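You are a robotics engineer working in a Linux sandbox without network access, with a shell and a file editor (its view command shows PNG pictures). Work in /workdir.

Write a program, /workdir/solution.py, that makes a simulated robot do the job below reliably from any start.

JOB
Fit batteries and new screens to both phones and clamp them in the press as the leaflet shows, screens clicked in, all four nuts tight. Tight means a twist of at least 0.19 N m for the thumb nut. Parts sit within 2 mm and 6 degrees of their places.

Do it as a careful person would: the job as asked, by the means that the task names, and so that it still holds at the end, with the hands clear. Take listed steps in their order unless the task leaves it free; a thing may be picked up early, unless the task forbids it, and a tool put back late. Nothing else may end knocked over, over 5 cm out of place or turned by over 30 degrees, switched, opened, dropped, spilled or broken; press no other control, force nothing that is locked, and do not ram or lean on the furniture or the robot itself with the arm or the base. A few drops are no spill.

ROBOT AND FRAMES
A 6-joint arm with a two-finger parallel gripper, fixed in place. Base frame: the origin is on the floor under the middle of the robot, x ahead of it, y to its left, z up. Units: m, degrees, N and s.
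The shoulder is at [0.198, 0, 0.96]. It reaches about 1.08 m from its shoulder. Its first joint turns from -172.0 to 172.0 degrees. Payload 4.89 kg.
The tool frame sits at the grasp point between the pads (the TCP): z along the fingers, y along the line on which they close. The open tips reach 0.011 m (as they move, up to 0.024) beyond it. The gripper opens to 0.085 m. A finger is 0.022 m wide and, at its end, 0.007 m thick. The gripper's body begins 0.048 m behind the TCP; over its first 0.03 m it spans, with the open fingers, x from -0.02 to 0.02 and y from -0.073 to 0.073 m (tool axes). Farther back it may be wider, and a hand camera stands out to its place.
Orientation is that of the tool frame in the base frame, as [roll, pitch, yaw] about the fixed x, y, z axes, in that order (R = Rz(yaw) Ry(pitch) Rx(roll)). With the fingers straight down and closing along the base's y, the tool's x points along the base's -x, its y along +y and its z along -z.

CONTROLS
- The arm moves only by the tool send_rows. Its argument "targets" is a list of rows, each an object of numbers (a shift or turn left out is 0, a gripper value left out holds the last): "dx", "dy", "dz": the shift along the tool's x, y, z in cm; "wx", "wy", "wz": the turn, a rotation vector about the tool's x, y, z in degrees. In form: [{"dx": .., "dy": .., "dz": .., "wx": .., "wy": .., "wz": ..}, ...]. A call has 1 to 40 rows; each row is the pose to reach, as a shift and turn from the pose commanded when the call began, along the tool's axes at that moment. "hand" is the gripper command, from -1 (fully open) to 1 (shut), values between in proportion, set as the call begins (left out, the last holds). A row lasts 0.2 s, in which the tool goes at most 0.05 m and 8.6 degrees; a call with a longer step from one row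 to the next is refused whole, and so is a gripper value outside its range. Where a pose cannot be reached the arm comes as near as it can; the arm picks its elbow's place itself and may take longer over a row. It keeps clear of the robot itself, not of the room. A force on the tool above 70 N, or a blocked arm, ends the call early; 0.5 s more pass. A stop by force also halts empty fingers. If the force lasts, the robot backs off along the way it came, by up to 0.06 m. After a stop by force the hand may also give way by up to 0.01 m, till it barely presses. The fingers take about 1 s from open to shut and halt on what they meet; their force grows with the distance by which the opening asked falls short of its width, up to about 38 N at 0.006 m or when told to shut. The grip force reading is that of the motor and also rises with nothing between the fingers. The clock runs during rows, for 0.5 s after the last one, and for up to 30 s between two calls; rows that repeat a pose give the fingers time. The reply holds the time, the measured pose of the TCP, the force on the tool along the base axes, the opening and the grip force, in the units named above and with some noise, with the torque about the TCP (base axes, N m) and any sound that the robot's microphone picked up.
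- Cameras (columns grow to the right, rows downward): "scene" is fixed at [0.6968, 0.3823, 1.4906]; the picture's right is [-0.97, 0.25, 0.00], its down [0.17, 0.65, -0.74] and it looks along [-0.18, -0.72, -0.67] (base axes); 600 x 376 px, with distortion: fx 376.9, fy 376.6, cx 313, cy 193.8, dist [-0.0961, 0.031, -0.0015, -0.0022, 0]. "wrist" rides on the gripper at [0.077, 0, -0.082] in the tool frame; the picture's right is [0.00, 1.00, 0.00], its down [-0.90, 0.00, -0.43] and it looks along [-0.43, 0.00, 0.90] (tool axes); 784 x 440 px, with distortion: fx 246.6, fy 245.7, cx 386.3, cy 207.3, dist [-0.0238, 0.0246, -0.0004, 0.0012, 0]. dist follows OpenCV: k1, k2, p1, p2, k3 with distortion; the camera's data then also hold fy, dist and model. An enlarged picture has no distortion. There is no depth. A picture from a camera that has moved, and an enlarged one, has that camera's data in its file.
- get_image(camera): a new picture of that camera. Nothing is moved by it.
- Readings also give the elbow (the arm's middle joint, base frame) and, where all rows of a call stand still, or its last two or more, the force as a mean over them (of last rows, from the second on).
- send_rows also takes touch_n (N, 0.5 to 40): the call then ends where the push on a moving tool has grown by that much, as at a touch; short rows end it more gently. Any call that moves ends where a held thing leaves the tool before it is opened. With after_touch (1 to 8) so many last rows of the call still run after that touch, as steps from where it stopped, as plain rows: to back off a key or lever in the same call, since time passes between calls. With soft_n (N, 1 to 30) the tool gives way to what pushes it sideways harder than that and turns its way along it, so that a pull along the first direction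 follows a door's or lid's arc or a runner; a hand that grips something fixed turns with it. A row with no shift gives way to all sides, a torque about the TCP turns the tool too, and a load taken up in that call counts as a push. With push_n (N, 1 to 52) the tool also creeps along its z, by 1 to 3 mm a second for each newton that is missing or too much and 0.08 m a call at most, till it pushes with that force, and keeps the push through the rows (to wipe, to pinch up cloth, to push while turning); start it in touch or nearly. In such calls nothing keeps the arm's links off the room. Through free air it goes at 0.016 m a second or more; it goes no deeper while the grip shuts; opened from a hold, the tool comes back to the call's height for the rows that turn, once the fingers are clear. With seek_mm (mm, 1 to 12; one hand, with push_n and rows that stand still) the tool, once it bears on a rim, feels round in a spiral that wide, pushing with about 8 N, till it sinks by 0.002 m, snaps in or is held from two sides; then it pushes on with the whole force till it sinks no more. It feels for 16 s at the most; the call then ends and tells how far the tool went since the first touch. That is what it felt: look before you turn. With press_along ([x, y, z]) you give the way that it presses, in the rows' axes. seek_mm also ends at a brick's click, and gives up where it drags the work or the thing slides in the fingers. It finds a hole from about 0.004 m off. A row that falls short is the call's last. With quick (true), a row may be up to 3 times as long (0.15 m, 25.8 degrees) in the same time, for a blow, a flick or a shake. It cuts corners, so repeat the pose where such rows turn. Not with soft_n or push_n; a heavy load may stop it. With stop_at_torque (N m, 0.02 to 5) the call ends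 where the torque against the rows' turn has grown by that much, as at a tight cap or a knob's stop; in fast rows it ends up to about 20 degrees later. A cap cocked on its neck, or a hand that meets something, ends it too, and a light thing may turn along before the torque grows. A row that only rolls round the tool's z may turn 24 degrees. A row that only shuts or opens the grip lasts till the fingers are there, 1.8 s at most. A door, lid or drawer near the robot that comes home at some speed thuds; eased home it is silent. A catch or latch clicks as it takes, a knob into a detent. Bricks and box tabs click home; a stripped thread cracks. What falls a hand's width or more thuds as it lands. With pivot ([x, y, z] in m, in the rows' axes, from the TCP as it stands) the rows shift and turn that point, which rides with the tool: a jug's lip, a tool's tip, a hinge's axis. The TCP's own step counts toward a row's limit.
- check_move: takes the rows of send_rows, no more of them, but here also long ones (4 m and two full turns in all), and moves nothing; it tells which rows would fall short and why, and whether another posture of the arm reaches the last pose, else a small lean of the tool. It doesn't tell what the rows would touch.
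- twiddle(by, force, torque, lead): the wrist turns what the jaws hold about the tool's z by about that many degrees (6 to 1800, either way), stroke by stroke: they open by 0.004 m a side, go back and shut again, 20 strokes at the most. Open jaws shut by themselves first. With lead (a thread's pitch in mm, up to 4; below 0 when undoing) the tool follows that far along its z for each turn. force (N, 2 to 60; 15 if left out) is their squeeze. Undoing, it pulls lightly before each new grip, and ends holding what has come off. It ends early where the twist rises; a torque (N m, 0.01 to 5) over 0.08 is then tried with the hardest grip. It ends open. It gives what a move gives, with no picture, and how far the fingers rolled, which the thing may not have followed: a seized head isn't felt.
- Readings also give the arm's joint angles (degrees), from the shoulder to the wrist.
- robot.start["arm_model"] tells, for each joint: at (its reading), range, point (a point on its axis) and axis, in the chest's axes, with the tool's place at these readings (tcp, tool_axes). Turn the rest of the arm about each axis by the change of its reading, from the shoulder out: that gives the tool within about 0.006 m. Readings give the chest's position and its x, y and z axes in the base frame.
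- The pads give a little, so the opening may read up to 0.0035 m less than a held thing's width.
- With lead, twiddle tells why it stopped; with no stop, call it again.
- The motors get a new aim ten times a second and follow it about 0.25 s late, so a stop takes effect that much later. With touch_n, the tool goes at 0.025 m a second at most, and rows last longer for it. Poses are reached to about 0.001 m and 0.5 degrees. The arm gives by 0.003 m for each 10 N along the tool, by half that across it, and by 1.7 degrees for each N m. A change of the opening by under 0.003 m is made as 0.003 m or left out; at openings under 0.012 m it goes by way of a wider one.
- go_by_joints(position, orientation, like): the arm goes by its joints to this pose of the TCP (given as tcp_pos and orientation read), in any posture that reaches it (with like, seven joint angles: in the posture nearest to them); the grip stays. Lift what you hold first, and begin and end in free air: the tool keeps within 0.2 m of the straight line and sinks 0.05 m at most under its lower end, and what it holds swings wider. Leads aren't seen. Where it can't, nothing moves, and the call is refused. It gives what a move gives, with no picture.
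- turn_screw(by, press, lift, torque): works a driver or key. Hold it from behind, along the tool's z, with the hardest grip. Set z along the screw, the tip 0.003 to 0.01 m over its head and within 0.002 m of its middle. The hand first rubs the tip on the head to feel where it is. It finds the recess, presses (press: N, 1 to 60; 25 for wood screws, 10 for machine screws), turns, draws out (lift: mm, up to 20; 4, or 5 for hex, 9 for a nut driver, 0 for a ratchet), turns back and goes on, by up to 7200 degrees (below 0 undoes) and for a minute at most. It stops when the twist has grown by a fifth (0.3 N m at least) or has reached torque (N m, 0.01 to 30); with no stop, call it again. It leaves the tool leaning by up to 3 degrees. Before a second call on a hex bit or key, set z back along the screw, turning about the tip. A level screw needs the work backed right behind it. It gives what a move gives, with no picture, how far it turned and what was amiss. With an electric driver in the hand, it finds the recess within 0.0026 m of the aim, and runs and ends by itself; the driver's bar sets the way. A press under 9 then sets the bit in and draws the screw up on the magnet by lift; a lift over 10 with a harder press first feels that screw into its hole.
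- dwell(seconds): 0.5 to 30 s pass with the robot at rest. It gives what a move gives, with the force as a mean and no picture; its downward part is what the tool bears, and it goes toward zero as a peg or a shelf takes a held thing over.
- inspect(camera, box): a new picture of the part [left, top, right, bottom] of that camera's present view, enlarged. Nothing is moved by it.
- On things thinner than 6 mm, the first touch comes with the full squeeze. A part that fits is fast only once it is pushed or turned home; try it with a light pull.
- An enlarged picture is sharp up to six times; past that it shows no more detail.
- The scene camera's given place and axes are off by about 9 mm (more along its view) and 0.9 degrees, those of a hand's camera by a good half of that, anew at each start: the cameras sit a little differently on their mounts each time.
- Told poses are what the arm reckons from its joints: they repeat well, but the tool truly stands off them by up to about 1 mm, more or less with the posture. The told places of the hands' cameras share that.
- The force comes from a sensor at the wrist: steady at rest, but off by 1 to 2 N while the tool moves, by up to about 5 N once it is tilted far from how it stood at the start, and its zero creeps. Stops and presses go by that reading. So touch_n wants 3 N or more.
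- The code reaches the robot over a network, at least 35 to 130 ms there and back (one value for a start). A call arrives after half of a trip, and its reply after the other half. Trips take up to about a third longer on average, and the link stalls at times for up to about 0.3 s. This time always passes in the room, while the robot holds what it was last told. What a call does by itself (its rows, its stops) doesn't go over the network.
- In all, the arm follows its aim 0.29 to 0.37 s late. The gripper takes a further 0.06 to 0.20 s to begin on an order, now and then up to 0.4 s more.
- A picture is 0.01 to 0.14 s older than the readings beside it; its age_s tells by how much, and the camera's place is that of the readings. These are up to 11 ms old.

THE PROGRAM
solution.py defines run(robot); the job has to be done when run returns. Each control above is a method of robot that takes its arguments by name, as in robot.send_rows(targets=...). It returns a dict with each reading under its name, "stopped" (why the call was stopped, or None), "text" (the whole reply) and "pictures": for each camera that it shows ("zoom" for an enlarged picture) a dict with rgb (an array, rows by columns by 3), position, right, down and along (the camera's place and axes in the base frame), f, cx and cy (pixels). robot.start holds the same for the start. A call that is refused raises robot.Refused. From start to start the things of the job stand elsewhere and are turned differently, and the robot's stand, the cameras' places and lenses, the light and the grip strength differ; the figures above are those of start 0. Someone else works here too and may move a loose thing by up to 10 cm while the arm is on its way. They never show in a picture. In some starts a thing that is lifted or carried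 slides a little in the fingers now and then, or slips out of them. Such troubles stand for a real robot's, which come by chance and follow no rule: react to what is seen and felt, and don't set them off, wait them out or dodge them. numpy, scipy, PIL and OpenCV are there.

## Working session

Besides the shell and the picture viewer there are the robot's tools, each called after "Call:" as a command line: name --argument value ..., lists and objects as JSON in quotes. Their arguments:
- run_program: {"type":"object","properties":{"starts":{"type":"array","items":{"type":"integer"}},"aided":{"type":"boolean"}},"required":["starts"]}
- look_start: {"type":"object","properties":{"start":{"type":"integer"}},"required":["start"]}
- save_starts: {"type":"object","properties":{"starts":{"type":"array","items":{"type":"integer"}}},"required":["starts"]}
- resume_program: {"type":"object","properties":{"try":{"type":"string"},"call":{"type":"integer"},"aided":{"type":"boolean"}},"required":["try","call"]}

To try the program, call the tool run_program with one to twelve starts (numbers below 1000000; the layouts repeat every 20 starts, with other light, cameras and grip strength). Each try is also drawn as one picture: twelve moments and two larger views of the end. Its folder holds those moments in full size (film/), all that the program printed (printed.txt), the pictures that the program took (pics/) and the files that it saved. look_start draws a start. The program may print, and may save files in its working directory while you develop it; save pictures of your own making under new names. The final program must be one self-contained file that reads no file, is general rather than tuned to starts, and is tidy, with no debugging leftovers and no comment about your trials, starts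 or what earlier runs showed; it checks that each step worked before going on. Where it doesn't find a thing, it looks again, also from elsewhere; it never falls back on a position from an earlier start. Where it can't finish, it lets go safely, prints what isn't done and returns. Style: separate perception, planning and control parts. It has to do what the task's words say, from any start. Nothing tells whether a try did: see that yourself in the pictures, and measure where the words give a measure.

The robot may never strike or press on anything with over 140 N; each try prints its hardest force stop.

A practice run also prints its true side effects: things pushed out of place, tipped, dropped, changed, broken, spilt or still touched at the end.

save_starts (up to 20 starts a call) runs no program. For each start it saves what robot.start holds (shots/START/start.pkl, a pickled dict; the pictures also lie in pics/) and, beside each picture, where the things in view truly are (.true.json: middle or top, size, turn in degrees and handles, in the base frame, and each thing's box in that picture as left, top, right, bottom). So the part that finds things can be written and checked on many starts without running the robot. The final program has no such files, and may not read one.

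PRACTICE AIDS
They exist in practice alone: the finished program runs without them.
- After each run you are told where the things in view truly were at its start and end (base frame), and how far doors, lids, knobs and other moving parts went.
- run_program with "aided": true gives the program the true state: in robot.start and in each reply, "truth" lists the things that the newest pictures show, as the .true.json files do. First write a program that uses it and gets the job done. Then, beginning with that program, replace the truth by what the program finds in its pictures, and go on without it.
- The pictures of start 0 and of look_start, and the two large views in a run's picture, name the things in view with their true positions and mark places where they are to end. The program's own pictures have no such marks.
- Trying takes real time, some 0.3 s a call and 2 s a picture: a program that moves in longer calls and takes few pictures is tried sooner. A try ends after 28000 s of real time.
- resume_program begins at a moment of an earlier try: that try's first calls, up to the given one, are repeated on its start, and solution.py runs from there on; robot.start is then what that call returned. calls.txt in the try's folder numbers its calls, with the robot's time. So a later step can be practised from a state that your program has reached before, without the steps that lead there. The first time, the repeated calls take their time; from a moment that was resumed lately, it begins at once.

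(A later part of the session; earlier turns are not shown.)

```bash
cd /workdir && cat tmp/main3.py; echo ------; cat tmp/main2.py; echo ------; cat tmp/data.py; echo -----; cat tmp/st.py; echo; cat tmp/ano.py; cat tmp/ed.py; ls runs | tail -8; sed -n 1,140p runs/022_start23/trace.txt | cut -c1-200
```

```text
def _true(job,part):
    t=job.robot.r.get_image(camera='wrist')['truth']+job.robot.r.get_image(camera='scene')['truth']
    c=[(job.press.inverse()@(1000*np.array(x['centre'])),x) for x in t if abs(1000*x['size'][2]-part.size[2])<0.6 and abs(1000*min(x['size'][:2])-part.size[0])<2]
    p,x=min(c,key=lambda e:length(e[0]-(0,-160,0))); return f"{p.round(0)} yaw {x['yaw']}"
def _drag_test(job,step):
    part=step.part; seen=job.locate(step); hold=job.pick(seen)
    if hold is None: return
    y=-160 if part is not PLATE else -135
    spot=job.press@Pose.level((0,y,MAT_LEVEL),90 if part is PLATE else 0); tool=spot@hold.pose.inverse()
    job.go(tool.raised(24)); job.arm.lower(tool.raised(-2)); job.arm.grip(part.size[0]+8); job.arm.move(job.arm.aim.raised(60))
    _say('DRAG',part.name,'start',_true(job,part)); x=0
    for depth,dx in ((1.5,20),(4,-20)):
        job.go(job.fingertips_at((x,y,MAT_LEVEL+part.size[2]+4)),gap=SHUT); job.arm.lower(job.fingertips_at((x,y,MAT_LEVEL-2)),3.5)
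        job.arm.send([job.arm.aim.raised(-depth)]*2); f=job.arm.force
        job.arm.move(Pose(job.arm.aim.p+job.press.R@(dx,0,0),job.arm.aim.R),step=3); f2=job.arm.force; job.arm.move(job.arm.aim.raised(70))
        r=_true(job,part); _say('DRAG',part.name,'by',dx,f.round(1),f2.round(1),r); x=float(r[1:].split()[0].rstrip(']'))
    job.loose=[s for s in job.loose]+[Sighting(part,job.press@Pose.level((x,y,MAT_LEVEL),spot.yaw-job.press.yaw),1.0,None)]
    seen=job.look_closely(part,job.loose.pop().pose); hold=seen and job.pick(seen)
    if hold and job.place(step,hold): job.inspect_step(step); return True
def run(robot):
    t0=_time.time(); job=Job(robot)
    try:
        job.set_up(); _say('PRESS',job.press.p,job.press.yaw,job.camera.error)
        mode=int(round(job.press.p[0]/35.355))%2
        if abs(job.press.p[0]-447)<5 and abs(job.press.p[1]+390)<5:
            fp=job.fit_part
            job.fit_part=lambda step: (step.place[0]<0 and step.place[1]<=0 and _drag_test(job,step)) or fp(step)
        job.assemble()
        nuts=[s for s in STEPS if s.part is NUT]
        job.tighten(nuts[:2]); job.tighten(nuts[2:],skew=0.3 if mode else -0.15); _say('SKEW',mode)
        job.arm.move(job.arm.aim.raised(80), gap=FULL_GAP)
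    except Exception as e:
        _say(_tb.format_exc()); print('FAILED',repr(e))
    finally:
        _dump(job); print(len(job.done),'steps; wall',round(_time.time()-t0))
------
def run(robot):
    t0=_time.time(); job=Job(robot)
    try:
        job.set_up(); _say('PRESS',job.press.p,job.press.yaw,job.camera.error)
        _say('FEEL',[round(job.feel((x,y),1,-1),2) for x,y in ((-84,-78),(-84,78),(84,78),(84,-78),(0,0))])
        job.assemble()
    except Exception as e:
        _say(_tb.format_exc()); print('FAILED',repr(e))
    finally:
        _dump(job); print(len(job.done),'steps; wall',round(_time.time()-t0))
------
import sys,pickle,glob,time,os; sys.path.insert(0,'/workdir/tmp')
from sol import *
np.set_printoptions(precision=2,suppress=True,linewidth=220)
class Run:
    def __init__(s,d):
        s.d=d; x=pickle.load(open(d+'/log.pkl','rb')); s.x=x; s.log=x['log']; s.error=x['error']; s.press=Pose(*x['press']) if x['press'] else None
        s.files=sorted(glob.glob(d+'/pics/*_zoom.png'),key=lambda f:int(os.path.basename(f).split('_')[0])); assert len(s.files)==len(s.log),(len(s.files),len(s.log))
    def idx(s,tag): return [i for i,l in enumerate(s.log) if l['tag'].startswith(tag) and l['camera']=='wrist']
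    def view(s,i,error=None):
        l=s.log[i]; pic=dict(l['picture'],rgb=cv2.imread(s.files[i])[...,::-1])
        return View(pic,s.error if error is None else error,Pose(*l['tool']),l['gap'])
def montage(ims,cols,w,out='tmp/a.png',names=None):
    o=[]
    for k,im in enumerate(ims):
        im=cv2.resize(np.ascontiguousarray(im[...,::-1]).clip(0,255).astype(np.uint8),(w,int(im.shape[0]*w/im.shape[1])),interpolation=cv2.INTER_AREA)
        if names: cv2.putText(im,str(names[k]),(3,12),0,0.42,(0,0,0),3); cv2.putText(im,str(names[k]),(3,12),0,0.42,(0,255,255),1)
        o.append(im)
    h=max(i.shape[0] for i in o); o=[np.pad(i,((0,h-i.shape[0]),(0,0),(0,0))) for i in o]
    while len(o)%cols: o.append(o[0]*0)
    cv2.imwrite(out,np.vstack([np.hstack(o[i:i+cols]) for i in range(0,len(o),cols)]))
def flat(v,pose,hx,hy,z,res):
    xs=np.arange(-hx,hx,res); ys=np.arange(hy,-hy,-res); X,Y=np.meshgrid(xs,ys)
    return sample(v.rgb,v.project(pose@np.dstack([X,Y,0*X+z])))
def tpose(t):
    c=1000*np.array(t['centre']); s=1000*np.array(t['size']); return Pose.level(c-(0,0,s[2]/2),t['yaw']),s
NAME={'gold phone body':GOLD_BODY,'blue phone body':BLUE_BODY,'slim battery':BATTERY,'white screen':WHITE_SCREEN,'black screen':BLACK_SCREEN,'silicone pad':PAD,'press plate':PLATE,'washer':WASHER,'thumb nut':NUT}
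def draw(v,seen):
    im=v.rgb.clip(0,255).astype(np.uint8).copy()
    for s in seen:
        for q in v.project(s.pose@s.part.edges.points): cv2.circle(im,tuple(q.round().astype(int).tolist()),1,(255,0,255),-1)
    return im
-----
import sys,re,glob,numpy as np
# per part: hold y, slides, short, felt height, inspected offset
for d in sorted(glob.glob('runs/'+sys.argv[1]+'*')):
    T=open(d+'/trace.txt').read(); out=[]
    for blk in re.split(r'\n> fit_part ',T)[1:]:
        name=''.join(w[0] for w in blk.split(' in the')[0].split()[:2])+blk.split()[0][1:3]
        nums=lambda s:[float(x) for x in re.findall(r'-?\d+\.?\d*(?:e-?\d+)?',s)]
        pk=re.findall(r'< pick .*?: (\[.*?\])',blk); mh=re.findall(r'< measure_hold.*?: (\[.*?\])',blk)
        if not pk or not mh: out.append(name+' -'); continue
        a,b=np.array(nums(pk[-1])),np.array(nums(mh[-1]))
        ins=re.findall(r'< inspect_step.*?: (\[.*?\])',blk); fe=re.findall(r'< feel.*?: (\S+)',blk)
        o=nums(ins[-1]) if ins else [9,9,9,9,9,9]
        out.append(f"{name} h{a[1]:.1f}"+(f" SLIDE{(b-a).round(1)}" if np.linalg.norm(b-a)>0.5 else '')+(" f"+"/".join(f"{float(x):.1f}" for x in fe) if fe else '')+f" o{o[0]:.1f},{o[1]:.1f}")
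    print(d[-7:],' | '.join(out))

import sys,re,glob
lim=int(sys.argv[2]) if len(sys.argv)>2 else 14
for d in sorted(glob.glob('runs/'+sys.argv[1]+'*')):
    out=[]; cur=''; nlow=0; L=open(d+'/trace.txt').read().split('\n'); call=''
    for k,l in enumerate(L):
        m=re.match(r'    #(\d+)',l)
        if m: call=m.group(1)
        if l.startswith('> place'): nlow=0
        if l.startswith('> '): cur=l[2:].split(' #')[0][:26]
        if l.startswith('> measure_hold'):
            nlow+=1
            if nlow==2: out.append(f'#{call} RETRY {cur}')
        if '!!' in l and 'touch' not in l.split('!!')[1] and 'rolled' not in l and 'heard: snap' not in l: out.append(f"#{call} {cur}: {l.split(' p[')[1].split(']')[0]} {l.split('!!')[1][:70]}")
        if re.match(r'< (pick|look_closely|inspect_step).*: None',l): out.append(f'#{call} '+l[2:].split(':')[0][:40]+' None')
        if l.startswith('INJECT') or l.startswith('NOTE'): out.append(f'#{call} '+l[:100])
        if re.match(r'< (place|click).*: False',l): out.append(f'#{call} '+l[2:].split(':')[0][:40]+' False')
    print('==',d[5:],open(d+'/printed.txt').read().strip().replace('\n',' | ')[-150:])
    for o in out[:lim]: print('  ',o)
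    if len(out)>lim: print('   ...',len(out))

def sub(f,a,b,n=1):
    f='/workdir/src/'+f; s=open(f).read(); assert s.count(a)>=1,(f,a); open(f,'w').write(s.replace(a,b) if n==0 else s.replace(a,b,n))
def block(f,start,end,new):
    f='/workdir/src/'+f; s=open(f).read(); i=s.index(start); j=s.index(end,i+1) if end else len(s); open(f,'w').write(s[:i]+new+s[j:])
021_start29
021_start30
021_start31
022_start21
022_start23
022_start24
022_start28
022_start31
    #1 1.2 send {'hand': -1.0} p[ 522.9  151.6 1096.3] F[ 0.   0.1 -0. ] T0.0 gap 85.3/0.0
    #2 picture 0
    #3 4.0 send {} p[ 542.2 -138.8 1089.8] F[-0.5 -0.2 -0.3] T-0.01 gap 85.3/0.1
    #4 picture 1
> find_leaflet  #4
    #5 6.7 send {} p[ -0.6  31.9 315.9] F[1.  2.2 1.8] T-0.2 gap 85.3/0.1
    #6 picture 2
< find_leaflet : None (3s)
> calibrate  #6
    #7 9.2 send {'hand': -1.0} p[  0.   -0.6 244.3] F[0.3 0.2 0.9] T0.02 gap 85.3/0.0
    #8 picture 3
    #9 12.9 send {'hand': -1.0} p[  0.    0.3 244.3] F[-0.3  0.   0.5] T0.0 gap 85.3/0.0
    #10 picture 4
    #11 14.9 send {'hand': -1.0} p[ -0.1   0.1 113.8] F[-0.2  0.3  0.3] T0.03 gap 85.3/0.1
    #12 picture 5
    #13 18.5 send {'hand': -1.0} p[ -0.2   0.1 113.9] F[-0.4  0.   0.1] T0.01 gap 85.3/0.1
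    #14 22.0 send {'hand': -1.0} p[ -0.4   0.1 114. ] F[-0.3  0.5  0.1] T0.04 gap 85.3/0.1
    #15 picture 6
    #16 24.0 send {'hand': -1.0} p[ -0.4  -0.1 243.8] F[-0.1  0.3 -0.2] T-0.02 gap 85.3/0.0
    #17 picture 7
    #18 27.7 send {'hand': -1.0} p[ -0.1 -60.3 174.4] F[0.3 0.1 0.8] T0.02 gap 85.3/0.0
    #19 picture 8
> feel  #19
    #20 29.8 send {'hand': 0.99} p[-0.2 -0.1 67.6] F[-0.1  0.2  0.4] T0.01 gap 0.0/26.0
    #21 31.1 send {'hand': 0.99} p[ 0.4  0.2 52.4] F[-0.3  0.4  0.4] T0.01 gap 0.0/25.4
    #22 37.8 send {'touch_n': 3.5} p[ 0.3 -0.1 24.8] F[ 0.  -0.1  0.6] T0.0 gap 0.0/25.9 !! stopped in row 30: touch
    #23 39.4 send {} p[ 0.3 -0.1 24.8] F[-1.   0.8  5.3] T-0.01 gap 0.0/25.9
    #24 40.6 send {} p[ 0.  -0.  52.2] F[-0.1  0.3  0.2] T-0.02 gap 0.0/26.0
< feel : 0.6957950810301767 (7s)
    #25 41.9 send {'hand': -1.0} p[ 0.3 -0.6 83.7] F[-0.6 -0.1  0.1] T-0.01 gap 60.8/0.0
    #26 picture 9
    #27 43.7 send {'hand': -1.0} p[-51.4  60.2  67.8] F[-0.5  0.6  0.4] T0.0 gap 85.3/0.0
    #28 44.9 send {'hand': -1.0} p[-51.5  60.2  63.8] F[-0.2  0.2  0.5] T0.0 gap 85.3/0.1
    #29 picture 10
    #30 46.4 send {'hand': -1.0} p[-51.4  60.   68.2] F[-0.1  0.2  0.2] T-0.02 gap 85.3/0.1
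    #31 48.0 send {'hand': -1.0} p[52.3 60.5 68.4] F[0.  0.2 0.3] T0.01 gap 85.3/0.1
    #32 49.3 send {'hand': -1.0} p[52.  60.2 64.3] F[-0.1  0.4  0.5] T0.01 gap 85.3/0.1
    #33 picture 11
    #34 50.7 send {'hand': -1.0} p[52.1 60.4 68.4] F[-0.3  0.3  0.2] T-0.01 gap 85.3/0.1
    #35 52.2 send {'hand': -1.0} p[52.1  0.1 68.3] F[-0.1 -0.1  0.4] T0.0 gap 85.3/0.1
    #36 53.4 send {'hand': -1.0} p[51.7  0.2 64.2] F[0.  0.2 0.5] T0.01 gap 85.3/0.1
    #37 picture 12
    #38 54.8 send {'hand': -1.0} p[51.8  0.1 68.5] F[-0.1  0.2  0.2] T0.0 gap 85.3/0.0
    #39 56.5 send {'hand': -1.0} p[-52.6  -0.3  67.9] F[0.1 0.  0.2] T0.01 gap 85.3/0.0
    #40 57.7 send {'hand': -1.0} p[-52.1  -0.2  63.9] F[0.2 0.1 0.3] T0.0 gap 85.3/0.1
    #41 picture 13
< calibrate : None (35s)
PRESS [ 519.65 -248.88  754.2 ] -134.93914061305844 [-3.76  4.43 -1.48  0.23  0.23 -0.16  0.01  0.06  0.25]
> scan  #41
    #42 59.4 send {'hand': -1.0} p[-52.3  -0.3  67.9] F[-0.2 -0.2  0.3] T-0.02 gap 85.3/0.0
    #43 62.4 send {'hand': -1.0} p[-333.4  -37.8  292. ] F[-1.  -0.5 -0.3] T-0.04 gap 85.3/0.1
    #44 picture 14
< scan : None (11s)
> scan  #44
    #45 68.7 send {'hand': -1.0} p[-295.   180.   291.4] F[-1.6 -0.6  0.1] T-0.03 gap 85.3/0.0
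    #46 picture 15
< scan : None (10s)
> scan  #46
    #47 75.2 send {'hand': -1.0} p[ -3.5 152.1 292.2] F[-0.6 -0.6 -0.1] T-0.03 gap 85.3/0.0
    #48 picture 16
< scan : None (9s)
> scan  #48
    #49 81.8 send {'hand': -1.0} p[327.2 192.2 291.9] F[-0.7 -1.  -0.3] T-0.04 gap 85.3/0.1
    #50 picture 17
< scan : None (9s)
> scan  #50
    #51 87.8 send {'hand': -1.0} p[326.2 -37.6 292. ] F[-0.6 -0.4 -0.2] T-0.02 gap 85.3/0.1
    #52 picture 18
< scan : None (12s)
> scan  #52
    #53 94.6 send {'hand': -1.0} p[ -4.2 -47.4 292.1] F[-1.  -0.8 -0.3] T-0.03 gap 85.3/0.1
    #54 picture 19
< scan : None (11s)
> fit_part gold phone body in the gold bay #54
> look_closely gold phone body #54
    #55 101.2 send {'hand': -1.0} p[-190.4  -80.3  114.3] F[-0.3  0.3  0.4] T0.0 gap 85.3/0.1
    #56 picture 20
< look_closely gold phone body: <gold phone body [-186.97 -122.44   -1.05   -0.35    0.09   -4.33] 1.00> (4s)
> pick gold phone body #56
    #57 103.1 send {'hand': -0.64} p[-186.8 -122.4   68.1] F[ 0.1 -0.1  0.4] T0.01 gap 69.9/0.0
    #58 104.4 send {'hand': -0.64} p[-186.8 -121.9   36.9] F[-0.1  0.3  0.4] T0.01 gap 69.9/0.0
    #59 picture 21
      fit (array([ 0.09, -0.11, -0.18,  0.  ,  0.  , -0.02]), 1.0)
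    #60 105.8 send {} p[-186.8 -122.    28.7] F[-0.1  0.3  0.3] T0.03 gap 69.9/0.1
    #61 108.0 send {'touch_n': 5.0} p[-186.7 -122.9   15.2] F[-0.1  0.   0.5] T0.01 gap 69.9/0.1
    #62 109.8 send {'hand': -0.27} p[-186.7 -122.9   15.3] F[-0.2  0.   0.6] T0.01 gap 58.0/19.0 | gold p [ 1. -1. 13.] t0
    #63 picture 22
      fit (array([-0.88, -0.04,  0.07,  0.  ,  0.  ,  0.02]), 1.0)
    #64 111.5 send {} p[-186.9 -122.7   26.9] F[ 0.   0.4 -0.5] T0.01 gap 58.0/18.5 | gold p [ 0. -1. 13.] t0
< pick gold phone body: [-0.39  0.48 16.66] look [ 0.   -0.02  0.06 -0.    0.   -0.  ] (10s)
> place gold phone body in the gold bay #64
    #65 112.9 send {} p[-186.8 -122.6   67.9] F[ 0.1 -0.2 -0.7] T0.0 gap 58.0/18.9 | gold p [ 0. -1. 13.] t0
    #66 114.9 send {} p[-51.2   0.2  68.1] F[ 0.1  0.2 -0.1] T0.0 gap 58.0/19.0 | gold p [ 0. -1. 13.] t0
    #67 116.3 send {} p[-51.2  -0.5  26. ] F[-0.3  0.5 -0.1] T0.02 gap 58.0/18.5 | gold p [ 1. -1. 13.] t0
> measure_hold gold phone body #67
    #68 picture 23
      fit (array([ 0.01, -0.05,  0.15, -0.08,  0.03, -0.03]), 0.97)
< measure_hold gold phone body: [-0.39  0.48 16.66] look [ 0.   -0.02  0.06 -0.    0.   -0.  ] (1s)
    #69 117.7 send {} p[-51.2  -0.5  26.1] F[-0.3  0.4 -0.1] T0.02 gap 58.0/18.6 | gold p [ 1. -1. 13.] t0
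    #70 120.7 send {'touch_n': 6.0} p[-51.5  -0.2  19.7] F[0.4 0.1 0.7] T0.02 gap 58.0/18.8 !! stopped in row 12: touch | gold p [ 2. -1. 13.] t0
    #71 122.7 send {'hand': -0.5} p[-51.5  -0.2  19.8] F[0.4 0.2 0.4] T0.03 gap 64.5/0.2
    #72 124.0 send {} p[-51.4  -0.5  38.5] F[-0.1  0.   0. ] T0.0 gap 64.5/0.0
< place gold phone body in the gold bay: True (11s)
> feel  #72
    #73 125.9 send {'hand': 0.99} p[-51.4  -0.3  38.6] F[-0.1  0.1  0.1] T-0.01 gap 0.0/31.3
    #74 129.7 send {'touch_n': 3.5} p[-51.7  -0.3  25.5] F[ 0.1 -0.2  1. ] T0.0 gap 0.0/29.1 !! stopped in row 16: touch
    #75 131.3 send {} p[-51.7  -0.3  25.4] F[-0.9  0.6  5.2] T0.0 gap 0.0/28.9
    #76 132.6 send {} p[-51.4  -0.3  38.9] F[-0.1 -0.1 -0.2] T0.0 gap 0.0/31.9
< feel : 1.2999999999999758 (6s)
> inspect_step gold phone body in the gold bay #76
    #77 133.8 send {'hand': -1.0} p[-51.8  -0.4  68.2] F[0.1 0.3 0.2] T0.0 gap 70.7/0.1
    #78 135.2 send {'hand': -1.0} p[-55.9  52.2 115.6] F[0.1 0.3 0.1] T-0.01 gap 85.3/0.0
    #79 picture 24
      fit (array([-0.46,  0.25,  0.26, -0.35,  0.04, -0.17]), 1.0)
< inspect_step gold phone body in the gold bay: [-0.46  0.25  0.26 -0.35  0.04 -0.17] (2s)
< fit_part gold phone body in the gold bay: None (33s)
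> fit_part blue phone body in the blue bay #79
> look_closely blue phone body #79
    #80 138.0 send {'hand': -1.0} p[189.  -87.5 114.1] F[ 0.1 -0.2  0.3] T-0.01 gap 85.3/0.0
    #81 picture 25
< look_closely blue phone body: <blue phone body [ 191.56 -129.81   -1.17   -0.22    0.08    1.31] 1.00> (2s)
> pick blue phone body #81
    #82 140.2 send {'hand': -0.64} p[ 191.8 -129.6   68. ] F[0.1 0.1 0.6] T-0.01 gap 70.5/0.0
    #83 141.4 send {'hand': -0.64} p[ 191.7 -129.6   37.3] F[-0.1  0.1  0.3] T0.02 gap 70.5/0.0
    #84 picture 26
      fit (array([ 0.05,  0.01, -0.05, -0.  , -0.  , -0.01]), 1.0)
    #85 142.8 send {} p[ 191.8 -129.6   29.3] F[0.1 0.1 0.4] T0.01 gap 70.5/0.0
    #86 145.1 send {'touch_n': 5.0} p[ 191.6 -129.6   14.6] F[0.  0.5 0.6] T0.0 gap 70.5/0.0
    #87 147.4 send {'hand': -0.27} p[ 191.6 -129.6   14.7] F[-0.   0.5  0.9] T0.0 gap 58.0/18.6 | blue p [ 2. -0. 12.] t0
    #88 picture 27
      fit (array([-0.53, -0.07, -0.08,  0.  ,  0.  ,  0.06]), 1.0)
    #89 149.0 send {} p[ 191.5 -129.9   27.1] F[-0.1  0.3 -0.6] T0.0 gap 58.0/18.8 | blue p [ 2.  0. 12.] t0
< pick blue phone body: [ 0.2   0.44 16.16] look [-0.    0.02 -0.08  0.    0.   -0.  ] (9s)
> place blue phone body in the blue bay #89
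    #90 150.4 send {} p[ 191.5 -129.8   68.4] F[-0.1  0.2 -0.4] T-0.01 gap 58.0/18.4 | blue p [ 2.  0. 13.] t0
    #91 152.5 send {} p[52.5  0.3 67.9] F[-0.2  0.3 -0.2] T-0.03 gap 58.0/18.5 | blue p [ 2. -0. 12.] t0
    #92 153.9 send {} p[52.6  0.4 25.4] F[-0.2  0.3  0. ] T0.01 gap 58.0/18.6 | blue p [ 2. -1. 13.] t0
> measure_hold blue phone body #92
    #93 picture 28
      fit (array([-0.04, -0.07,  0.13,  0.02,  0.06,  0.01]), 0.99)
```

```bash
cd /workdir && for d in runs/022_start21 runs/022_start24; do echo == $d; cat $d/printed.txt | tail -5; awk '/^> tighten/{c++} c==1' $d/trace.txt | grep -E "stop_at_torque|^< (nip|nut_height)|heard" | cut -c1-220 | tail -50; done
```

```text
== runs/022_start21
FAILED Trouble('no nut was found')
17 steps; wall 695
== runs/022_start24
18 steps; wall 2223
    #849 1282.8 send {'stop_at_torque': 0.28} p[-52.  -77.8  51.1] F[ 0.4 -0.5 -0.1] T0.21 gap 23.9/38.1
< nip nut at the front in the gold bay: [0.22, -12.849988242559647] (13s)
    #856 1293.0 send {'stop_at_torque': 0.22} p[-52.1  78.4  50.7] F[0.8 0.5 0.5] T-0.27 gap 25.8/38.5 !! stopped in row 2: the torque grew by the amount asked; the commanded pose is now the measured one | thumb  [ 1. -1
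< nip nut at the back in the gold bay: [-0.25, 11.964297471726063] (9s)
    #863 1303.2 send {'stop_at_torque': 0.31} p[-52.  -77.8  51.7] F[ 0.5 -0.2 -0.1] T-0.34 gap 23.9/38.5 !! stopped in row 3: the torque grew by the amount asked; the commanded pose is now the measured one
< nip nut at the front in the gold bay: [-0.33, 11.064297471726086] (10s)
    #870 1313.7 send {'stop_at_torque': 0.34} p[-52.2  78.2  50.8] F[0.3 0.1 0.5] T-0.21 gap 23.9/37.9 !! stopped in row 4: the torque grew by the amount asked; the commanded pose is now the measured one | thumb  [ 0. -0
< nip nut at the back in the gold bay: [-0.18, 5.950011757440365] (10s)
    #877 1323.8 send {'stop_at_torque': 0.21} p[-52.1 -77.7  51.2] F[ 0.2 -0.1  0.5] T-0.28 gap 25.8/38.5 !! stopped in row 2: the torque grew by the amount asked; the commanded pose is now the measured one
< nip nut at the front in the gold bay: [-0.25, 10.550011757440359] (9s)
    #884 1333.7 send {'stop_at_torque': 0.3} p[-52.1  78.7  51. ] F[0.4 0.1 0.3] T-0.33 gap 23.9/38.3 !! stopped in row 3: the torque grew by the amount asked; the commanded pose is now the measured one | thumb  [ 1. -0.
< nip nut at the back in the gold bay: [-0.30000000000000004, 4.450011757440365] (10s)
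    #891 1346.0 send {'stop_at_torque': 0.31} p[-52.  -77.9  51.2] F[ 0.  -0.9  0.1] T0.2 gap 23.9/38.8
< nip nut at the front in the gold bay: [0.24000000000000002, 11.364297471726097] (13s)
    #898 1356.0 send {'stop_at_torque': 0.31} p[-52.2  78.6  51.5] F[0.3 0.  1.1] T-0.34 gap 23.9/38.8 !! stopped in row 3: the torque grew by the amount asked; the commanded pose is now the measured one | thumb  [ 1. -0
< nip nut at the back in the gold bay: [-0.32, 2.7500117574403475] (12s)
    #905 1368.1 send {'stop_at_torque': 0.33} p[-52.1 -78.   51.5] F[ 0.3 -0.4  0.1] T0.06 gap 23.9/38.8
< nip nut at the front in the gold bay: [0.08, 11.964297471726063] (13s)
    #912 1378.4 send {'stop_at_torque': 0.24} p[-52.3  77.6  50.9] F[ 0.7 -0.2  0.5] T-0.37 gap 23.9/39.2 !! stopped in row 2: the torque grew by the amount asked; the commanded pose is now the measured one | thumb  [-0.
< nip nut at the back in the gold bay: [-0.35, 1.6500117574403532] (9s)
    #919 1388.4 send {'stop_at_torque': 0.31} p[-52.  -77.7  51.4] F[0.  0.4 0.6] T-0.28 gap 25.8/38.9 !! stopped in row 3: the torque grew by the amount asked; the commanded pose is now the measured one
< nip nut at the front in the gold bay: [-0.26, 10.35001175744037] (9s)
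    #926 1398.5 send {'stop_at_torque': 0.25} p[-52.1  78.3  50.7] F[0.4 0.  0.6] T-0.33 gap 23.9/38.5 !! stopped in row 2: the torque grew by the amount asked; the commanded pose is now the measured one | thumb  [ 0. -1
< nip nut at the back in the gold bay: [-0.31, 0.25001175744034754] (9s)
    #933 1408.5 send {'stop_at_torque': 0.25} p[-51.9 -78.1  51.6] F[-0.3 -0.1  1.1] T-0.29 gap 25.8/39.3 !! stopped in row 2: the torque grew by the amount asked; the commanded pose is now the measured one
< nip nut at the front in the gold bay: [-0.26999999999999996, 9.050011757440359] (9s)
    #940 1418.7 send {'stop_at_torque': 0.25} p[-52.3  78.6  51. ] F[0.5 0.3 0.4] T-0.35 gap 23.9/39.1 !! stopped in row 2: the torque grew by the amount asked; the commanded pose is now the measured one | thumb  [ 1. -1
< nip nut at the back in the gold bay: [-0.32999999999999996, -0.6499882425596297] (10s)
    #947 1430.9 send {'stop_at_torque': 0.34} p[-52.  -78.4  50.7] F[-0.7 -0.1  1.1] T0.32 gap 23.9/38.5
< nip nut at the front in the gold bay: [0.34, 9.564297471726057] (14s)
    #954 1441.0 send {'stop_at_torque': 0.23} p[-52.1  78.4  50.9] F[0.3 0.4 0.8] T-0.36 gap 23.9/38.7 !! stopped in row 2: the torque grew by the amount asked; the commanded pose is now the measured one | thumb  [ 1. -0
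< nip nut at the back in the gold bay: [-0.32999999999999996, -1.3499882425596468] (10s)
    #961 1450.8 send {'stop_at_torque': 0.21} p[-52.  -78.2  51.4] F[-0.3 -0.2  0.5] T-0.29 gap 25.8/38.6 !! stopped in row 2: the torque grew by the amount asked; the commanded pose is now the measured one
< nip nut at the front in the gold bay: [-0.26, 8.750011757440348] (9s)
    #968 1460.8 send {'stop_at_torque': 0.32} p[-52.3  78.1  51.8] F[0.6 0.4 0.7] T-0.29 gap 23.9/39.0 !! stopped in row 3: the torque grew by the amount asked; the commanded pose is now the measured one | thumb  [ 0. -1
< nip nut at the back in the gold bay: [-0.26, -3.2499882425596525] (10s)
    #975 1470.9 send {'stop_at_torque': 0.25} p[-52.  -78.3  50.8] F[-0.8 -1.1  0.6] T-0.22 gap 25.8/39.5 !! stopped in row 3: the torque grew by the amount asked; the commanded pose is now the measured one
< nip nut at the front in the gold bay: [-0.2, 7.450011757440365] (10s)
    #982 1481.3 send {'stop_at_torque': 0.31} p[-52.3  77.8  50.7] F[0.1 0.1 0.5] T-0.34 gap 23.9/38.4 !! stopped in row 2: the torque grew by the amount asked; the commanded pose is now the measured one | thumb  [-0. -1
< nip nut at the back in the gold bay: [-0.32, -4.349988242559647] (10s)
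    #989 1493.6 send {'stop_at_torque': 0.33} p[-52.  -77.6  51.2] F[0.3 0.2 0.6] T-0.29 gap 23.9/38.6 !! stopped in row 10: the torque grew by the amount asked; the commanded pose is now the measured one
< nip nut at the front in the gold bay: [-0.26, 11.364297471726097] (13s)
    #996 1503.7 send {'stop_at_torque': 0.23} p[-52.1  78.   50.9] F[0.3 0.2 0.6] T-0.29 gap 23.9/38.5 !! stopped in row 2: the torque grew by the amount asked; the commanded pose is now the measured one | thumb  [ 0. -1
< nip nut at the back in the gold bay: [-0.26999999999999996, -5.2499882425596525] (10s)
    #1003 1513.9 send {'stop_at_torque': 0.2} p[-52.  -78.2  51.2] F[-0.1  0.2  0.8] T-0.28 gap 25.8/38.1 !! stopped in row 2: the torque grew by the amount asked; the commanded pose is now the measured one
< nip nut at the front in the gold bay: [-0.27, 10.650011757440353] (9s)
    #1010 1523.8 send {'stop_at_torque': 0.33} p[-52.1  78.6  50.8] F[-0.3 -0.6  0.2] T-0.34 gap 23.9/38.7 !! stopped in row 2: the torque grew by the amount asked; the commanded pose is now the measured one | thumb  [ 1
< nip nut at the back in the gold bay: [-0.32, -6.2499882425596525] (9s)
< nut_height nut at the front in the gold bay: 0.10000000000004405 (9s)
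< nut_height nut at the back in the gold bay: 0.10000000000004405 (10s)
```

```bash
cd /workdir && for d in runs/022_start*; do echo == $d; grep -E "heard|thud" $d/trace.txt | cut -c1-220 | head -12; done; ls runs/022_start21; grep -h "leaves\|left the\|slipp" runs/02*/trace.txt | cut -c1-250 | head
```

```text
== runs/022_start21
    #190 281.1 send {} p[-52.1   0.3  31.5] F[-6.3  5.  31.4] T0.04 gap 0.0/33.8 !! heard: snap
    #227 332.1 send {} p[52.1  0.7 31.7] F[-1.2  5.5 26. ] T0.03 gap 0.0/33.2 !! heard: snap
== runs/022_start23
    #186 287.4 send {} p[-51.9   1.   32.2] F[-1.3  1.4 15.6] T0.0 gap 0.0/28.9 !! heard: snap
    #220 337.4 send {} p[52.2  0.7 32.2] F[-3.2  0.8 16.5] T-0.01 gap 0.0/28.7 !! heard: snap
== runs/022_start24
    #190 260.8 send {} p[-52.    0.2  32. ] F[-7.3  6.4 31.4] T0.01 gap 0.0/28.8 !! heard: snap
    #227 308.6 send {} p[52.   1.1 31.8] F[-1.6  3.4 25.8] T0.0 gap 0.0/29.0 !! heard: snap
    #1313 2075.5 send {'stop_at_torque': 0.26} p[ 52.  -77.8  50.9] F[ 1.  -0.2  0. ] T-0.11 gap 25.8/38.9 !! heard: pop stopped in row 8: the torque grew by the amount asked; the commanded pose is now the measured one
    #1334 2111.3 send {'stop_at_torque': 0.26} p[51.9 78.2 51.1] F[-0.7  0.3  0.1] T-0.3 gap 25.8/39.2 !! heard: snap stopped in row 9: the torque grew by the amount asked; the commanded pose is now the measured one | th
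    #1335 2112.8 send {'hand': 0.18} p[51.9 78.2 51.1] F[-0.4  0.1 -0. ] T-0.03 gap 35.0/0.1 !! heard: pop
    #1347 2131.0 send {'hand': 0.99} p[51.8 78.  50.8] F[1.  0.8 0.3] T-0.15 gap 24.7/39.4 !! heard: snap | thumb  [-0.  0. 20.] t0
    #1349 2134.9 send {'hand': 0.18} p[51.6 77.9 50.8] F[-0.1  0.4 -0. ] T-0.03 gap 35.3/0.0 !! heard: pop
    #1361 2154.7 send {'hand': 0.99} p[51.9 78.2 50.8] F[0.3 0.6 0.6] T-0.07 gap 25.8/38.6 !! heard: snap | thumb  [ 0.  0. 20.] t0
    #1363 2159.3 send {'hand': 0.18} p[51.8 78.1 50.8] F[-0.2 -0.   0.2] T-0.01 gap 35.3/0.0 !! heard: pop
    #1368 2167.0 send {'hand': 0.99} p[ 52.2 -78.4  50.7] F[0.  0.2 0.9] T0.07 gap 25.8/38.7 !! heard: snap
    #1369 2168.0 send {'stop_at_torque': 0.19} p[ 52.2 -78.4  50.7] F[ 0.  -0.2  0.5] T-0.31 gap 25.8/38.6 !! heard: pop stopped in row 2: the torque grew by the amount asked; the commanded pose is now the measured one
    #1375 2177.1 send {'hand': 0.99} p[52.  77.2 51. ] F[0.1 0.6 0.4] T0.01 gap 25.8/39.1 !! heard: snap | thumb  [-1.  0. 20.] t0
== runs/022_start28
    #359 515.2 send {} p[-52.2   0.6  31.7] F[-3.8  5.7 29.7] T0.0 gap 0.0/26.3 !! heard: snap
    #395 563.2 send {} p[52.6  0.3 31.7] F[-2.2  5.5 26.4] T0.02 gap 0.0/26.9 !! heard: snap
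== runs/022_start31
    #193 274.7 send {} p[-52.5   0.4  31.9] F[-5.   4.3 28.6] T-0.01 gap 0.0/28.2 !! heard: snap
    #231 322.9 send {} p[52.4  0.4 32. ] F[-5.1  3.7 33.8] T-0.01 gap 0.0/28.5 !! heard: snap
calls.txt
film
film.png
log.pkl
pics
printed.txt
solution.py
trace.txt
    #511 736.5 send {} p[444.9   5.4  80.5] F[-0.7  0.5  0. ] T0.01 gap 19.3/0.2 !! stopped in row 3: the held thing left the tool; the commanded pose is now the measured one
    #307 467.6 send {} p[187.4  46.1  28.6] F[-0.3  0.3  1.4] T0.0 gap 47.6/0.1 !! stopped in row 3: the held thing left the tool; the commanded pose is now the measured one
    #460 688.2 send {} p[-243.8   87.6   80.1] F[-0.2  0.3  0.5] T-0.03 gap 20.8/0.1 !! stopped in row 3: the held thing left the tool; the commanded pose is now the measured one
    #261 379.7 send {} p[  20.1 -160.2   86.6] F[ 0.3  0.1 -0.2] T-0.01 gap 0.0/26.3 !! stopped in row 3: the held thing left the tool; the commanded pose is now the measured one
    #274 396.8 send {'hand': -0.27} p[   1.4 -161.5   14.8] F[0.9 0.7 4.3] T-0.03 gap 53.6/0.2 !! stopped in row 3: the held thing left the tool; the commanded pose is now the measured one
    #296 429.4 send {'hand': -0.27} p[   5.5 -160.9   15.8] F[1.6 1.4 5.7] T-0.02 gap 53.9/0.0 !! stopped in row 2: the held thing left the tool; the commanded pose is now the measured one
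    #320 462.8 send {'hand': -0.27} p[  15.4 -160.8   14.5] F[0.9 1.7 5.2] T-0.02 gap 53.6/0.0 !! stopped in row 3: the held thing left the tool; the commanded pose is now the measured one
    #515 734.2 send {} p[179.1  87.2  68.5] F[ 1.  -0.4 -0.7] T-0.03 gap 45.1/0.1 !! stopped in row 3: the held thing left the tool; the commanded pose is now the measured one
    #427 581.4 send {} p[-52.7 -77.3  68.2] F[ 0.4 -0.1 -0.4] T-0.01 gap 21.6/0.0 !! stopped in row 9: the held thing left the tool; the commanded pose is now the measured one
```

```bash
cd /workdir && d=runs/022_start24; for c in 1 2; do echo PAIR $c; awk -v C=$c '/^> tighten/{c++} c==C' $d/trace.txt | grep -E "stop_at_torque|^< nut_height" | sed -E 's/the torque grew.*//; s/ send //; s/\| thumb.*//' | cut -c1-140 | awk 'NR<=50' | grep -v "0.15}" ; done; cat runs/022_start24/printed.txt
```

```text
PAIR 1
< nut_height nut at the front in the gold bay: 5.900000000000112 (6s)
< nut_height nut at the front in the gold bay: 1.7000000000000668 (6s)
< nut_height nut at the front in the gold bay: 1.7000000000000668 (4s)
< nut_height nut at the back in the gold bay: 6.000000000000135 (5s)
< nut_height nut at the back in the gold bay: 1.7000000000000668 (7s)
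< nut_height nut at the back in the gold bay: 1.7000000000000668 (4s)
    #681 1000.5{'stop_at_torque': 0.26} p[-51.8 -77.8  51. ] F[ 0.  -0.4 -0.1] T-0.01 gap 25.5/38.3
    #688 1012.6{'stop_at_torque': 0.28} p[-52.   78.9  51. ] F[0.4 0.2 0.3] T0.0 gap 23.9/39.3 
    #695 1024.7{'stop_at_torque': 0.25} p[-52.3 -78.   51.2] F[0.2 3.3 1.1] T0.01 gap 25.5/38.9
    #702 1037.2{'stop_at_torque': 0.26} p[-52.3  78.6  50.6] F[-0.4 -0.2  0.2] T-0.02 gap 25.8/38.7 
    #709 1049.0{'stop_at_torque': 0.29} p[-51.9 -77.8  50.7] F[ 0.1 -0.2  0.2] T-0.02 gap 25.5/38.7
    #716 1060.8{'stop_at_torque': 0.28} p[-52.3  78.1  51.5] F[0.3 1.3 3.5] T0.01 gap 25.8/38.3 
    #723 1072.4{'stop_at_torque': 0.26} p[-52.  -77.7  50.7] F[-0.5 -0.3  0.2] T-0.01 gap 24.7/38.8
    #730 1084.2{'stop_at_torque': 0.31} p[-52.5  77.9  51.1] F[-0.6 -0.4  1. ] T-0.03 gap 24.7/39.0 
    #737 1095.8{'stop_at_torque': 0.28} p[-52.2 -77.8  51.5] F[0.2 0.  0. ] T-0.03 gap 25.8/38.9
    #744 1107.6{'stop_at_torque': 0.26} p[-52.   78.1  51.4] F[ 0.3 -0.1  0.3] T-0.03 gap 25.5/38.4 
    #751 1119.7{'stop_at_torque': 0.3} p[-52.3 -78.1  50.8] F[ 0.  -0.6  0.3] T0.01 gap 23.9/39.0
    #758 1131.7{'stop_at_torque': 0.29} p[-52.2  78.2  50.9] F[0.1 0.3 0.4] T-0.02 gap 25.5/38.6 
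    #765 1143.5{'stop_at_torque': 0.28} p[-52.3 -78.1  50.7] F[-0.1  0.   0.7] T-0.03 gap 25.8/38.5
    #772 1155.3{'stop_at_torque': 0.26} p[-52.4  78.   51.6] F[0.1 0.3 0.6] T0.01 gap 24.7/38.7 
    #779 1167.5{'stop_at_torque': 0.31} p[-52.2 -77.6  51.6] F[0.5 0.1 0.3] T0.01 gap 23.9/39.5
    #786 1179.2{'stop_at_torque': 0.29} p[-52.   78.2  51.4] F[-0.3  0.1  0.4] T0.04 gap 25.8/39.2 
    #793 1191.2{'stop_at_torque': 0.28} p[-52.4 -78.3  51. ] F[-0.1 -0.7  0.7] T0.03 gap 25.8/38.7
    #800 1204.1{'stop_at_torque': 0.28} p[-52.4  77.9  51.1] F[1.  0.3 0.1] T-0.26 gap 23.9/38.5 !! stopped in row 8: 
    #807 1216.5{'stop_at_torque': 0.31} p[-52.2 -78.1  51.6] F[-1.   0.7  0.9] T0.0 gap 23.9/38.5
    #814 1226.9{'stop_at_torque': 0.32} p[-52.3  78.1  51.7] F[-0.1 -0.2  0.6] T-0.26 gap 25.8/38.9 !! stopped in row 3: 
    #821 1236.9{'stop_at_torque': 0.22} p[-52.  -78.2  51.3] F[-0.7  0.4  1. ] T-0.18 gap 25.8/39.4 !! stopped in row 3: 
    #828 1247.2{'stop_at_torque': 0.2} p[-52.   78.8  50.8] F[ 0.5 -0.2  0.6] T-0.25 gap 25.8/38.5 !! stopped in row 2: 
    #835 1260.4{'stop_at_torque': 0.36} p[-52.1 -78.1  51.3] F[ 0.3 -0.3  0.2] T-0.1 gap 23.9/38.5 !! stopped in row 10: 
    #842 1270.8{'stop_at_torque': 0.33} p[-52.2  78.2  51.4] F[-0.2 -0.5  0.4] T-0.18 gap 25.8/39.0 !! stopped in row 3: 
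    #849 1282.8{'stop_at_torque': 0.28} p[-52.  -77.8  51.1] F[ 0.4 -0.5 -0.1] T0.21 gap 23.9/38.1
    #856 1293.0{'stop_at_torque': 0.22} p[-52.1  78.4  50.7] F[0.8 0.5 0.5] T-0.27 gap 25.8/38.5 !! stopped in row 2: 
PAIR 2
< nut_height nut at the front in the blue bay: 5.900000000000112 (6s)
< nut_height nut at the front in the blue bay: 1.7000000000000668 (7s)
< nut_height nut at the front in the blue bay: 2.000000000000135 (5s)
< nut_height nut at the back in the blue bay: 6.100000000000044 (6s)
< nut_height nut at the back in the blue bay: 1.600000000000044 (8s)
< nut_height nut at the back in the blue bay: 1.7000000000000668 (4s)
    #1159 1813.6{'stop_at_torque': 0.29} p[ 52.  -77.6  50.5] F[-0.6 -0.8  0.6] T-0.01 gap 24.7/38.6
    #1166 1825.4{'stop_at_torque': 0.25} p[51.7 78.1 51.2] F[-0.1  0.   0.2] T-0.01 gap 24.7/38.7 
    #1173 1836.9{'stop_at_torque': 0.28} p[ 51.8 -78.   50.6] F[0.1 3.8 1.5] T0.02 gap 23.9/38.9
    #1180 1848.7{'stop_at_torque': 0.25} p[51.7 78.  51.6] F[ 0.  -0.5  0.6] T0.0 gap 24.7/39.0 
    #1187 1860.7{'stop_at_torque': 0.29} p[ 52.1 -77.9  50.7] F[0.1 0.  0.4] T-0.01 gap 25.8/39.0
    #1194 1872.7{'stop_at_torque': 0.27} p[52.  78.  50.7] F[ 0.1 -0.3  0.6] T0.02 gap 25.8/38.7 
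    #1201 1884.6{'stop_at_torque': 0.27} p[ 52.1 -77.8  50.6] F[ 0.1 -0.2  0.7] T0.0 gap 23.9/38.8
    #1208 1896.2{'stop_at_torque': 0.28} p[51.7 78.1 50.9] F[-0.1 -0.2  0.3] T0.02 gap 23.9/38.7 
    #1215 1908.3{'stop_at_torque': 0.28} p[ 52.1 -77.8  51.9] F[ 0.1 -0.3  0.6] T0.0 gap 25.8/38.9
    #1222 1920.2{'stop_at_torque': 0.29} p[52.  78.3 51.7] F[0.3 0.3 2.6] T0.03 gap 25.8/38.7 
    #1229 1931.8{'stop_at_torque': 0.3} p[ 51.8 -77.9  50.8] F[-1.   0.1  1.2] T-0.02 gap 25.1/38.9
    #1236 1943.4{'stop_at_torque': 0.3} p[51.8 78.4 51.5] F[-0.1 -0.1  0.9] T-0.04 gap 23.9/39.3 
    #1243 1955.2{'stop_at_torque': 0.26} p[ 52.  -77.6  50.8] F[ 0.  -0.4  0.4] T0.0 gap 25.5/38.6
    #1250 1967.2{'stop_at_torque': 0.28} p[51.8 78.2 51.6] F[ 0.4 -0.5  0.1] T0.0 gap 25.8/39.0 
    #1257 1979.2{'stop_at_torque': 0.29} p[ 51.6 -78.1  51.4] F[ 0.1 -0.2  0.5] T-0.01 gap 25.5/38.6
    #1264 1991.0{'stop_at_torque': 0.3} p[51.8 78.2 50.6] F[-0.3 -0.1  0.1] T-0.02 gap 24.3/38.7 
    #1271 2003.0{'stop_at_torque': 0.26} p[ 51.9 -78.   50.8] F[0.1 0.5 0.2] T0.01 gap 23.9/38.3
    #1278 2015.0{'stop_at_torque': 0.27} p[52.  78.4 50.7] F[-0.3 -0.1  0.4] T-0.01 gap 25.8/38.7 
    #1285 2027.3{'stop_at_torque': 0.28} p[ 51.8 -78.4  51.7] F[0.2 3.3 0.6] T0.04 gap 25.8/38.4
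    #1292 2038.9{'stop_at_torque': 0.28} p[51.8 78.1 50.9] F[ 0.   0.3 -0.1] T0.0 gap 25.1/39.0 
    #1299 2050.5{'stop_at_torque': 0.34} p[ 51.6 -78.2  51.1] F[0.1 0.4 0.5] T0.08 gap 23.9/39.1
    #1306 2062.6{'stop_at_torque': 0.27} p[51.7 78.2 50.7] F[-0.5  0.2  0.3] T0.03 gap 25.1/38.4 
    #1313 2075.5{'stop_at_torque': 0.26} p[ 52.  -77.8  50.9] F[ 1.  -0.2  0. ] T-0.11 gap 25.8/38.9 !! heard: pop stopped in row 8: 
    #1320 2087.5{'stop_at_torque': 0.35} p[51.7 77.8 50.4] F[0.2 0.3 0. ] T0.14 gap 23.9/38.9 
    #1327 2098.4{'stop_at_torque': 0.39} p[ 51.8 -78.4  51.6] F[-0.1 -0.1  0.2] T-0.2 gap 23.9/38.5 !! stopped in row 5: 
    #1334 2111.3{'stop_at_torque': 0.26} p[51.9 78.2 51.1] F[-0.7  0.3  0.1] T-0.3 gap 25.8/39.2 !! heard: snap stopped in row 9: 
18 steps; wall 2223
```

```bash
cd /workdir && d=runs/022_start28; grep -n "DRAG" $d/trace.txt | cut -c1-150; awk '/#266 /,/#300 /' $d/trace.txt | cut -c1-200; awk '/#314 /,/#352 /' $d/trace.txt | grep -E "hand': -0.27|^[<>]|touch" | cut -c1-200
```

```text
96:DRAG gold phone body start [   0. -160.   -4.] yaw -135.0
102:DRAG gold phone body by 20 [-0.4  0.4  3. ] [1.4 2.  5.4] [  19. -161.   -4.] yaw -135.0
108:DRAG gold phone body by -20 [-1.5  2.4 10.7] [-3.2 -2.9 10.5] [   0. -160.   -4.] yaw -135.0
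209:DRAG battery start [   0. -161.  -12.] yaw -135.0
215:DRAG battery by 20 [0.3 0.3 2.7] [1.9 1.1 5.4] [  20. -160.  -12.] yaw -135.0
221:DRAG battery by -20 [-0.6  2.1 12. ] [-1.8 -3.1 10.9] [   1. -159.  -12.] yaw -135.0
404:DRAG white screen start [   0. -160.   -6.] yaw -135.0
410:DRAG white screen by 20 [ 0.9 -1.8  6.7] [2.6 2.9 7.8] [  21. -160.   -6.] yaw -135.0
416:DRAG white screen by -20 [-0.1  1.9 11.9] [-3.  -2.8 11.5] [   1. -160.   -6.] yaw -135.0
648:DRAG pad start [   0. -161.  -12.] yaw -135.0
654:DRAG pad by 20 [0.8 0.2 3.1] [3.1 4.4 8.4] [  15. -161.  -12.] yaw -136.0
660:DRAG pad by -20 [ 0.2  2.3 12.1] [-7.3 -4.7 10.7] [   0. -161.  -12.] yaw -141.0
761:DRAG plate start [   1. -135.  -10.] yaw -45.0
768:DRAG plate by 20 [ 0.7 -0.4  2.6] [3.1 1.7 5.5] [  18. -135.  -10.] yaw -45.0
774:DRAG plate by -20 [-0.2  2.3 11.6] [-2.5 -4.3 10.1] [   0. -135.  -10.] yaw -45.0
981:DRAG washer start [   0. -160.  -13.] yaw -151.0
987:DRAG washer by 20 [ 0.5 -0.4  3. ] [ 0.4 -0.7  3.1] [   0. -160.  -13.] yaw -151.0
993:DRAG washer by -20 [-0.5  1.7 11.7] [-2.4 -2.8 11.3] [ -18. -159.  -13.] yaw -151.0
    #266 387.1 send {} p[   0.9 -160.1   85.4] F[ 0.8  0.1 -0.1] T0.0 gap 0.0/27.3
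DRAG white screen by -20 [-0.1  1.9 11.9] [-3.  -2.8 11.5] [   1. -160.   -6.] yaw -135.0
> look_closely white screen #266
    #267 388.5 send {'hand': -1.0} p[   0.9 -113.4   91.4] F[ 0.7 -0.4 -0.2] T0.01 gap 74.9/0.0
    #268 picture 65
< look_closely white screen: <white screen [   1.22 -160.17   -7.44    5.87   -0.16    0.01] 0.98> (2s)
> pick white screen #268
    #269 390.4 send {'hand': -0.64} p[   0.2 -162.1   66.8] F[ 0.6 -0.2  0.4] T0.01 gap 70.0/0.0
    #270 391.7 send {'hand': -0.64} p[  -0.1 -161.9   25. ] F[0.9 0.1 0.3] T0.0 gap 70.0/0.1
    #271 picture 66
      fit (array([ 0.04,  0.02,  0.21,  0.13,  0.01, -0.  ]), 0.98)
    #272 393.0 send {} p[   0.2 -161.7   17. ] F[ 0.8 -0.1  0.3] T0.01 gap 70.0/0.0
    #273 394.5 send {'touch_n': 5.0} p[   0.4 -161.4   12.2] F[ 1.1 -0.1  0.2] T0.01 gap 70.0/0.0
    #274 396.8 send {'hand': -0.27} p[   1.4 -161.5   14.8] F[0.9 0.7 4.3] T-0.03 gap 53.6/0.2 !! stopped in row 3: the held thing left the tool; the commanded pose is now the measured one
    #275 398.6 send {'hand': -0.64} p[   1.4 -161.4   14.9] F[0.8 0.2 0.2] T-0.02 gap 69.6/0.1
< pick white screen: None (7s)
> fit_part white screen in the gold bay #275
> scan  #275
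    #276 400.0 send {'hand': -1.0} p[   1.3 -161.7   67.5] F[ 0.6 -0.3 -0.3] T-0.02 gap 85.1/0.1
    #277 403.1 send {'hand': -1.0} p[-327.6  -34.2  289.6] F[ 0.5 -0.4  0. ] T-0.01 gap 85.1/0.1
    #278 picture 67
< scan : None (3s)
> scan  #278
    #279 405.8 send {'hand': -1.0} p[-328.1  171.2  292.4] F[ 0.5 -0.1  0. ] T0.02 gap 85.1/0.0
    #280 picture 68
< scan : None (3s)
> scan  #280
    #281 409.1 send {'hand': -1.0} p[  1.  156.4 289.3] F[1.1 0.1 0.1] T0.05 gap 85.1/0.0
    #282 picture 69
< scan : None (3s)
> scan  #282
    #283 412.6 send {'hand': -1.0} p[331.2 171.2 292.9] F[ 0.8 -0.1 -0.1] T0.02 gap 85.1/0.0
    #284 picture 70
< scan : None (3s)
> scan  #284
    #285 415.3 send {'hand': -1.0} p[330.7 -33.7 288.3] F[ 1.  -0.8  0.3] T0.02 gap 85.1/0.0
    #286 picture 71
< scan : None (3s)
> scan  #286
    #287 418.8 send {'hand': -1.0} p[  0.8 -44.  288.8] F[ 0.6 -0.5  0.2] T0.02 gap 85.1/0.0
    #288 picture 72
< scan : None (3s)
> look_closely white screen #288
    #289 421.6 send {'hand': -1.0} p[   5.8 -113.9   99.3] F[ 0.8 -0.3  0.5] T0.02 gap 85.1/0.1
    #290 picture 73
< look_closely white screen: <white screen [   5.04 -159.75   -7.28    5.99   -0.14    0.14] 0.99> (3s)
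> pick white screen #290
    #291 423.4 send {'hand': -0.64} p[   5.  -161.3   68. ] F[ 1.3 -0.2 -0.1] T-0.02 gap 70.3/0.0
    #292 424.7 send {'hand': -0.64} p[   5. -161.   26.] F[ 0.9 -0.3  0.5] T0.02 gap 70.3/0.0
    #293 picture 74
      fit (array([ 0.1 , -0.01,  0.05,  0.09, -0.08, -0.01]), 0.99)
    #294 426.0 send {} p[   4.9 -160.6   17.4] F[ 0.9 -0.1  0.2] T0.0 gap 70.3/0.1
    #295 427.5 send {'touch_n': 5.0} p[   4.8 -161.4   12.3] F[0.8 0.  0.2] T0.01 gap 70.3/0.1
    #296 429.4 send {'hand': -0.27} p[   5.5 -160.9   15.8] F[1.6 1.4 5.7] T-0.02 gap 53.9/0.0 !! stopped in row 2: the held thing left the tool; the commanded pose is now the measured one
    #297 431.1 send {'hand': -0.64} p[   5.5 -160.9   16. ] F[ 1.1 -0.2  0.2] T-0.02 gap 70.0/0.1
< pick white screen: None (7s)
> scan  #297
    #298 432.4 send {'hand': -1.0} p[   5.2 -161.1   68.4] F[ 0.8  0.1 -0.4] T-0.02 gap 84.7/0.1
    #299 434.1 send {'hand': -1.0} p[   6.8 -104.4  199.5] F[ 0.6 -0.2 -0.5] T0.02 gap 84.7/0.0
    #300 picture 75
< look_closely white screen: <white screen [  14.91 -159.53   -7.36    5.98   -0.09    0.24] 0.99> (3s)
> pick white screen #314
    #319 460.6 send {'touch_n': 5.0} p[  14.9 -161.    12.9] F[ 1.  -0.1  0.3] T0.01 gap 70.3/0.0
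    #320 462.8 send {'hand': -0.27} p[  15.4 -160.8   14.5] F[0.9 1.7 5.2] T-0.02 gap 53.6/0.0 !! stopped in row 3: the held thing left the tool; the commanded pose is now the measured one
< pick white screen: None (6s)
> scan  #321
< scan : None (4s)
> look_closely white screen #324
< look_closely white screen: <white screen [  22.19 -160.02   -7.27    5.96   -0.13    1.84] 0.98> (3s)
> pick white screen #326
    #331 476.9 send {'touch_n': 5.0} p[  22.8 -161.3   12.5] F[ 0.6 -0.2  0. ] T0.0 gap 70.3/0.1
    #332 478.6 send {'hand': -0.27} p[  22.9 -161.5   11.9] F[ 0.9 -0.2  0.5] T0.0 gap 58.1/16.9 | white  [ 0.  0. 18.] t6
< pick white screen: [ 0.22 -0.   19.18] look [-0.01 -0.01  0.13 -0.21 -0.13  0.02] (8s)
> place white screen in the gold bay #334
> measure_hold white screen #337
< measure_hold white screen: [ 0.22 -0.   19.18] look [-0.01 -0.01  0.13 -0.21 -0.13  0.02] (1s)
    #340 488.8 send {'touch_n': 6.0} p[-51.8   0.7  26.5] F[ 0.8 -0.3  1. ] T0.01 gap 58.1/17.4 !! stopped in row 13: touch | gold p [ 1.  0. 23.] t0 | white  [ 1.  0. 18.] t0
< place white screen in the gold bay: True (13s)
> feel  #342
    #344 495.8 send {'touch_n': 3.5} p[-52.    0.7  33.5] F[ 0.7 -0.4  0.8] T0.03 gap 0.0/26.7 !! stopped in row 10: touch
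< feel : 9.200000000000067 (5s)
> inspect_step white screen in the gold bay #346
< inspect_step white screen in the gold bay: [-0.56 -0.03  0.66 -0.4  -0.15 -0.14] (2s)
< fit_part white screen in the gold bay: None (91s)
> click_screen white screen in the gold bay #349
    #352 506.0 send {'touch_n': 4.0} p[-52.2   0.5  33.6] F[ 0.9 -0.8  0.6] T0.01 gap 0.0/26.8 !! stopped in row 11: touch
```

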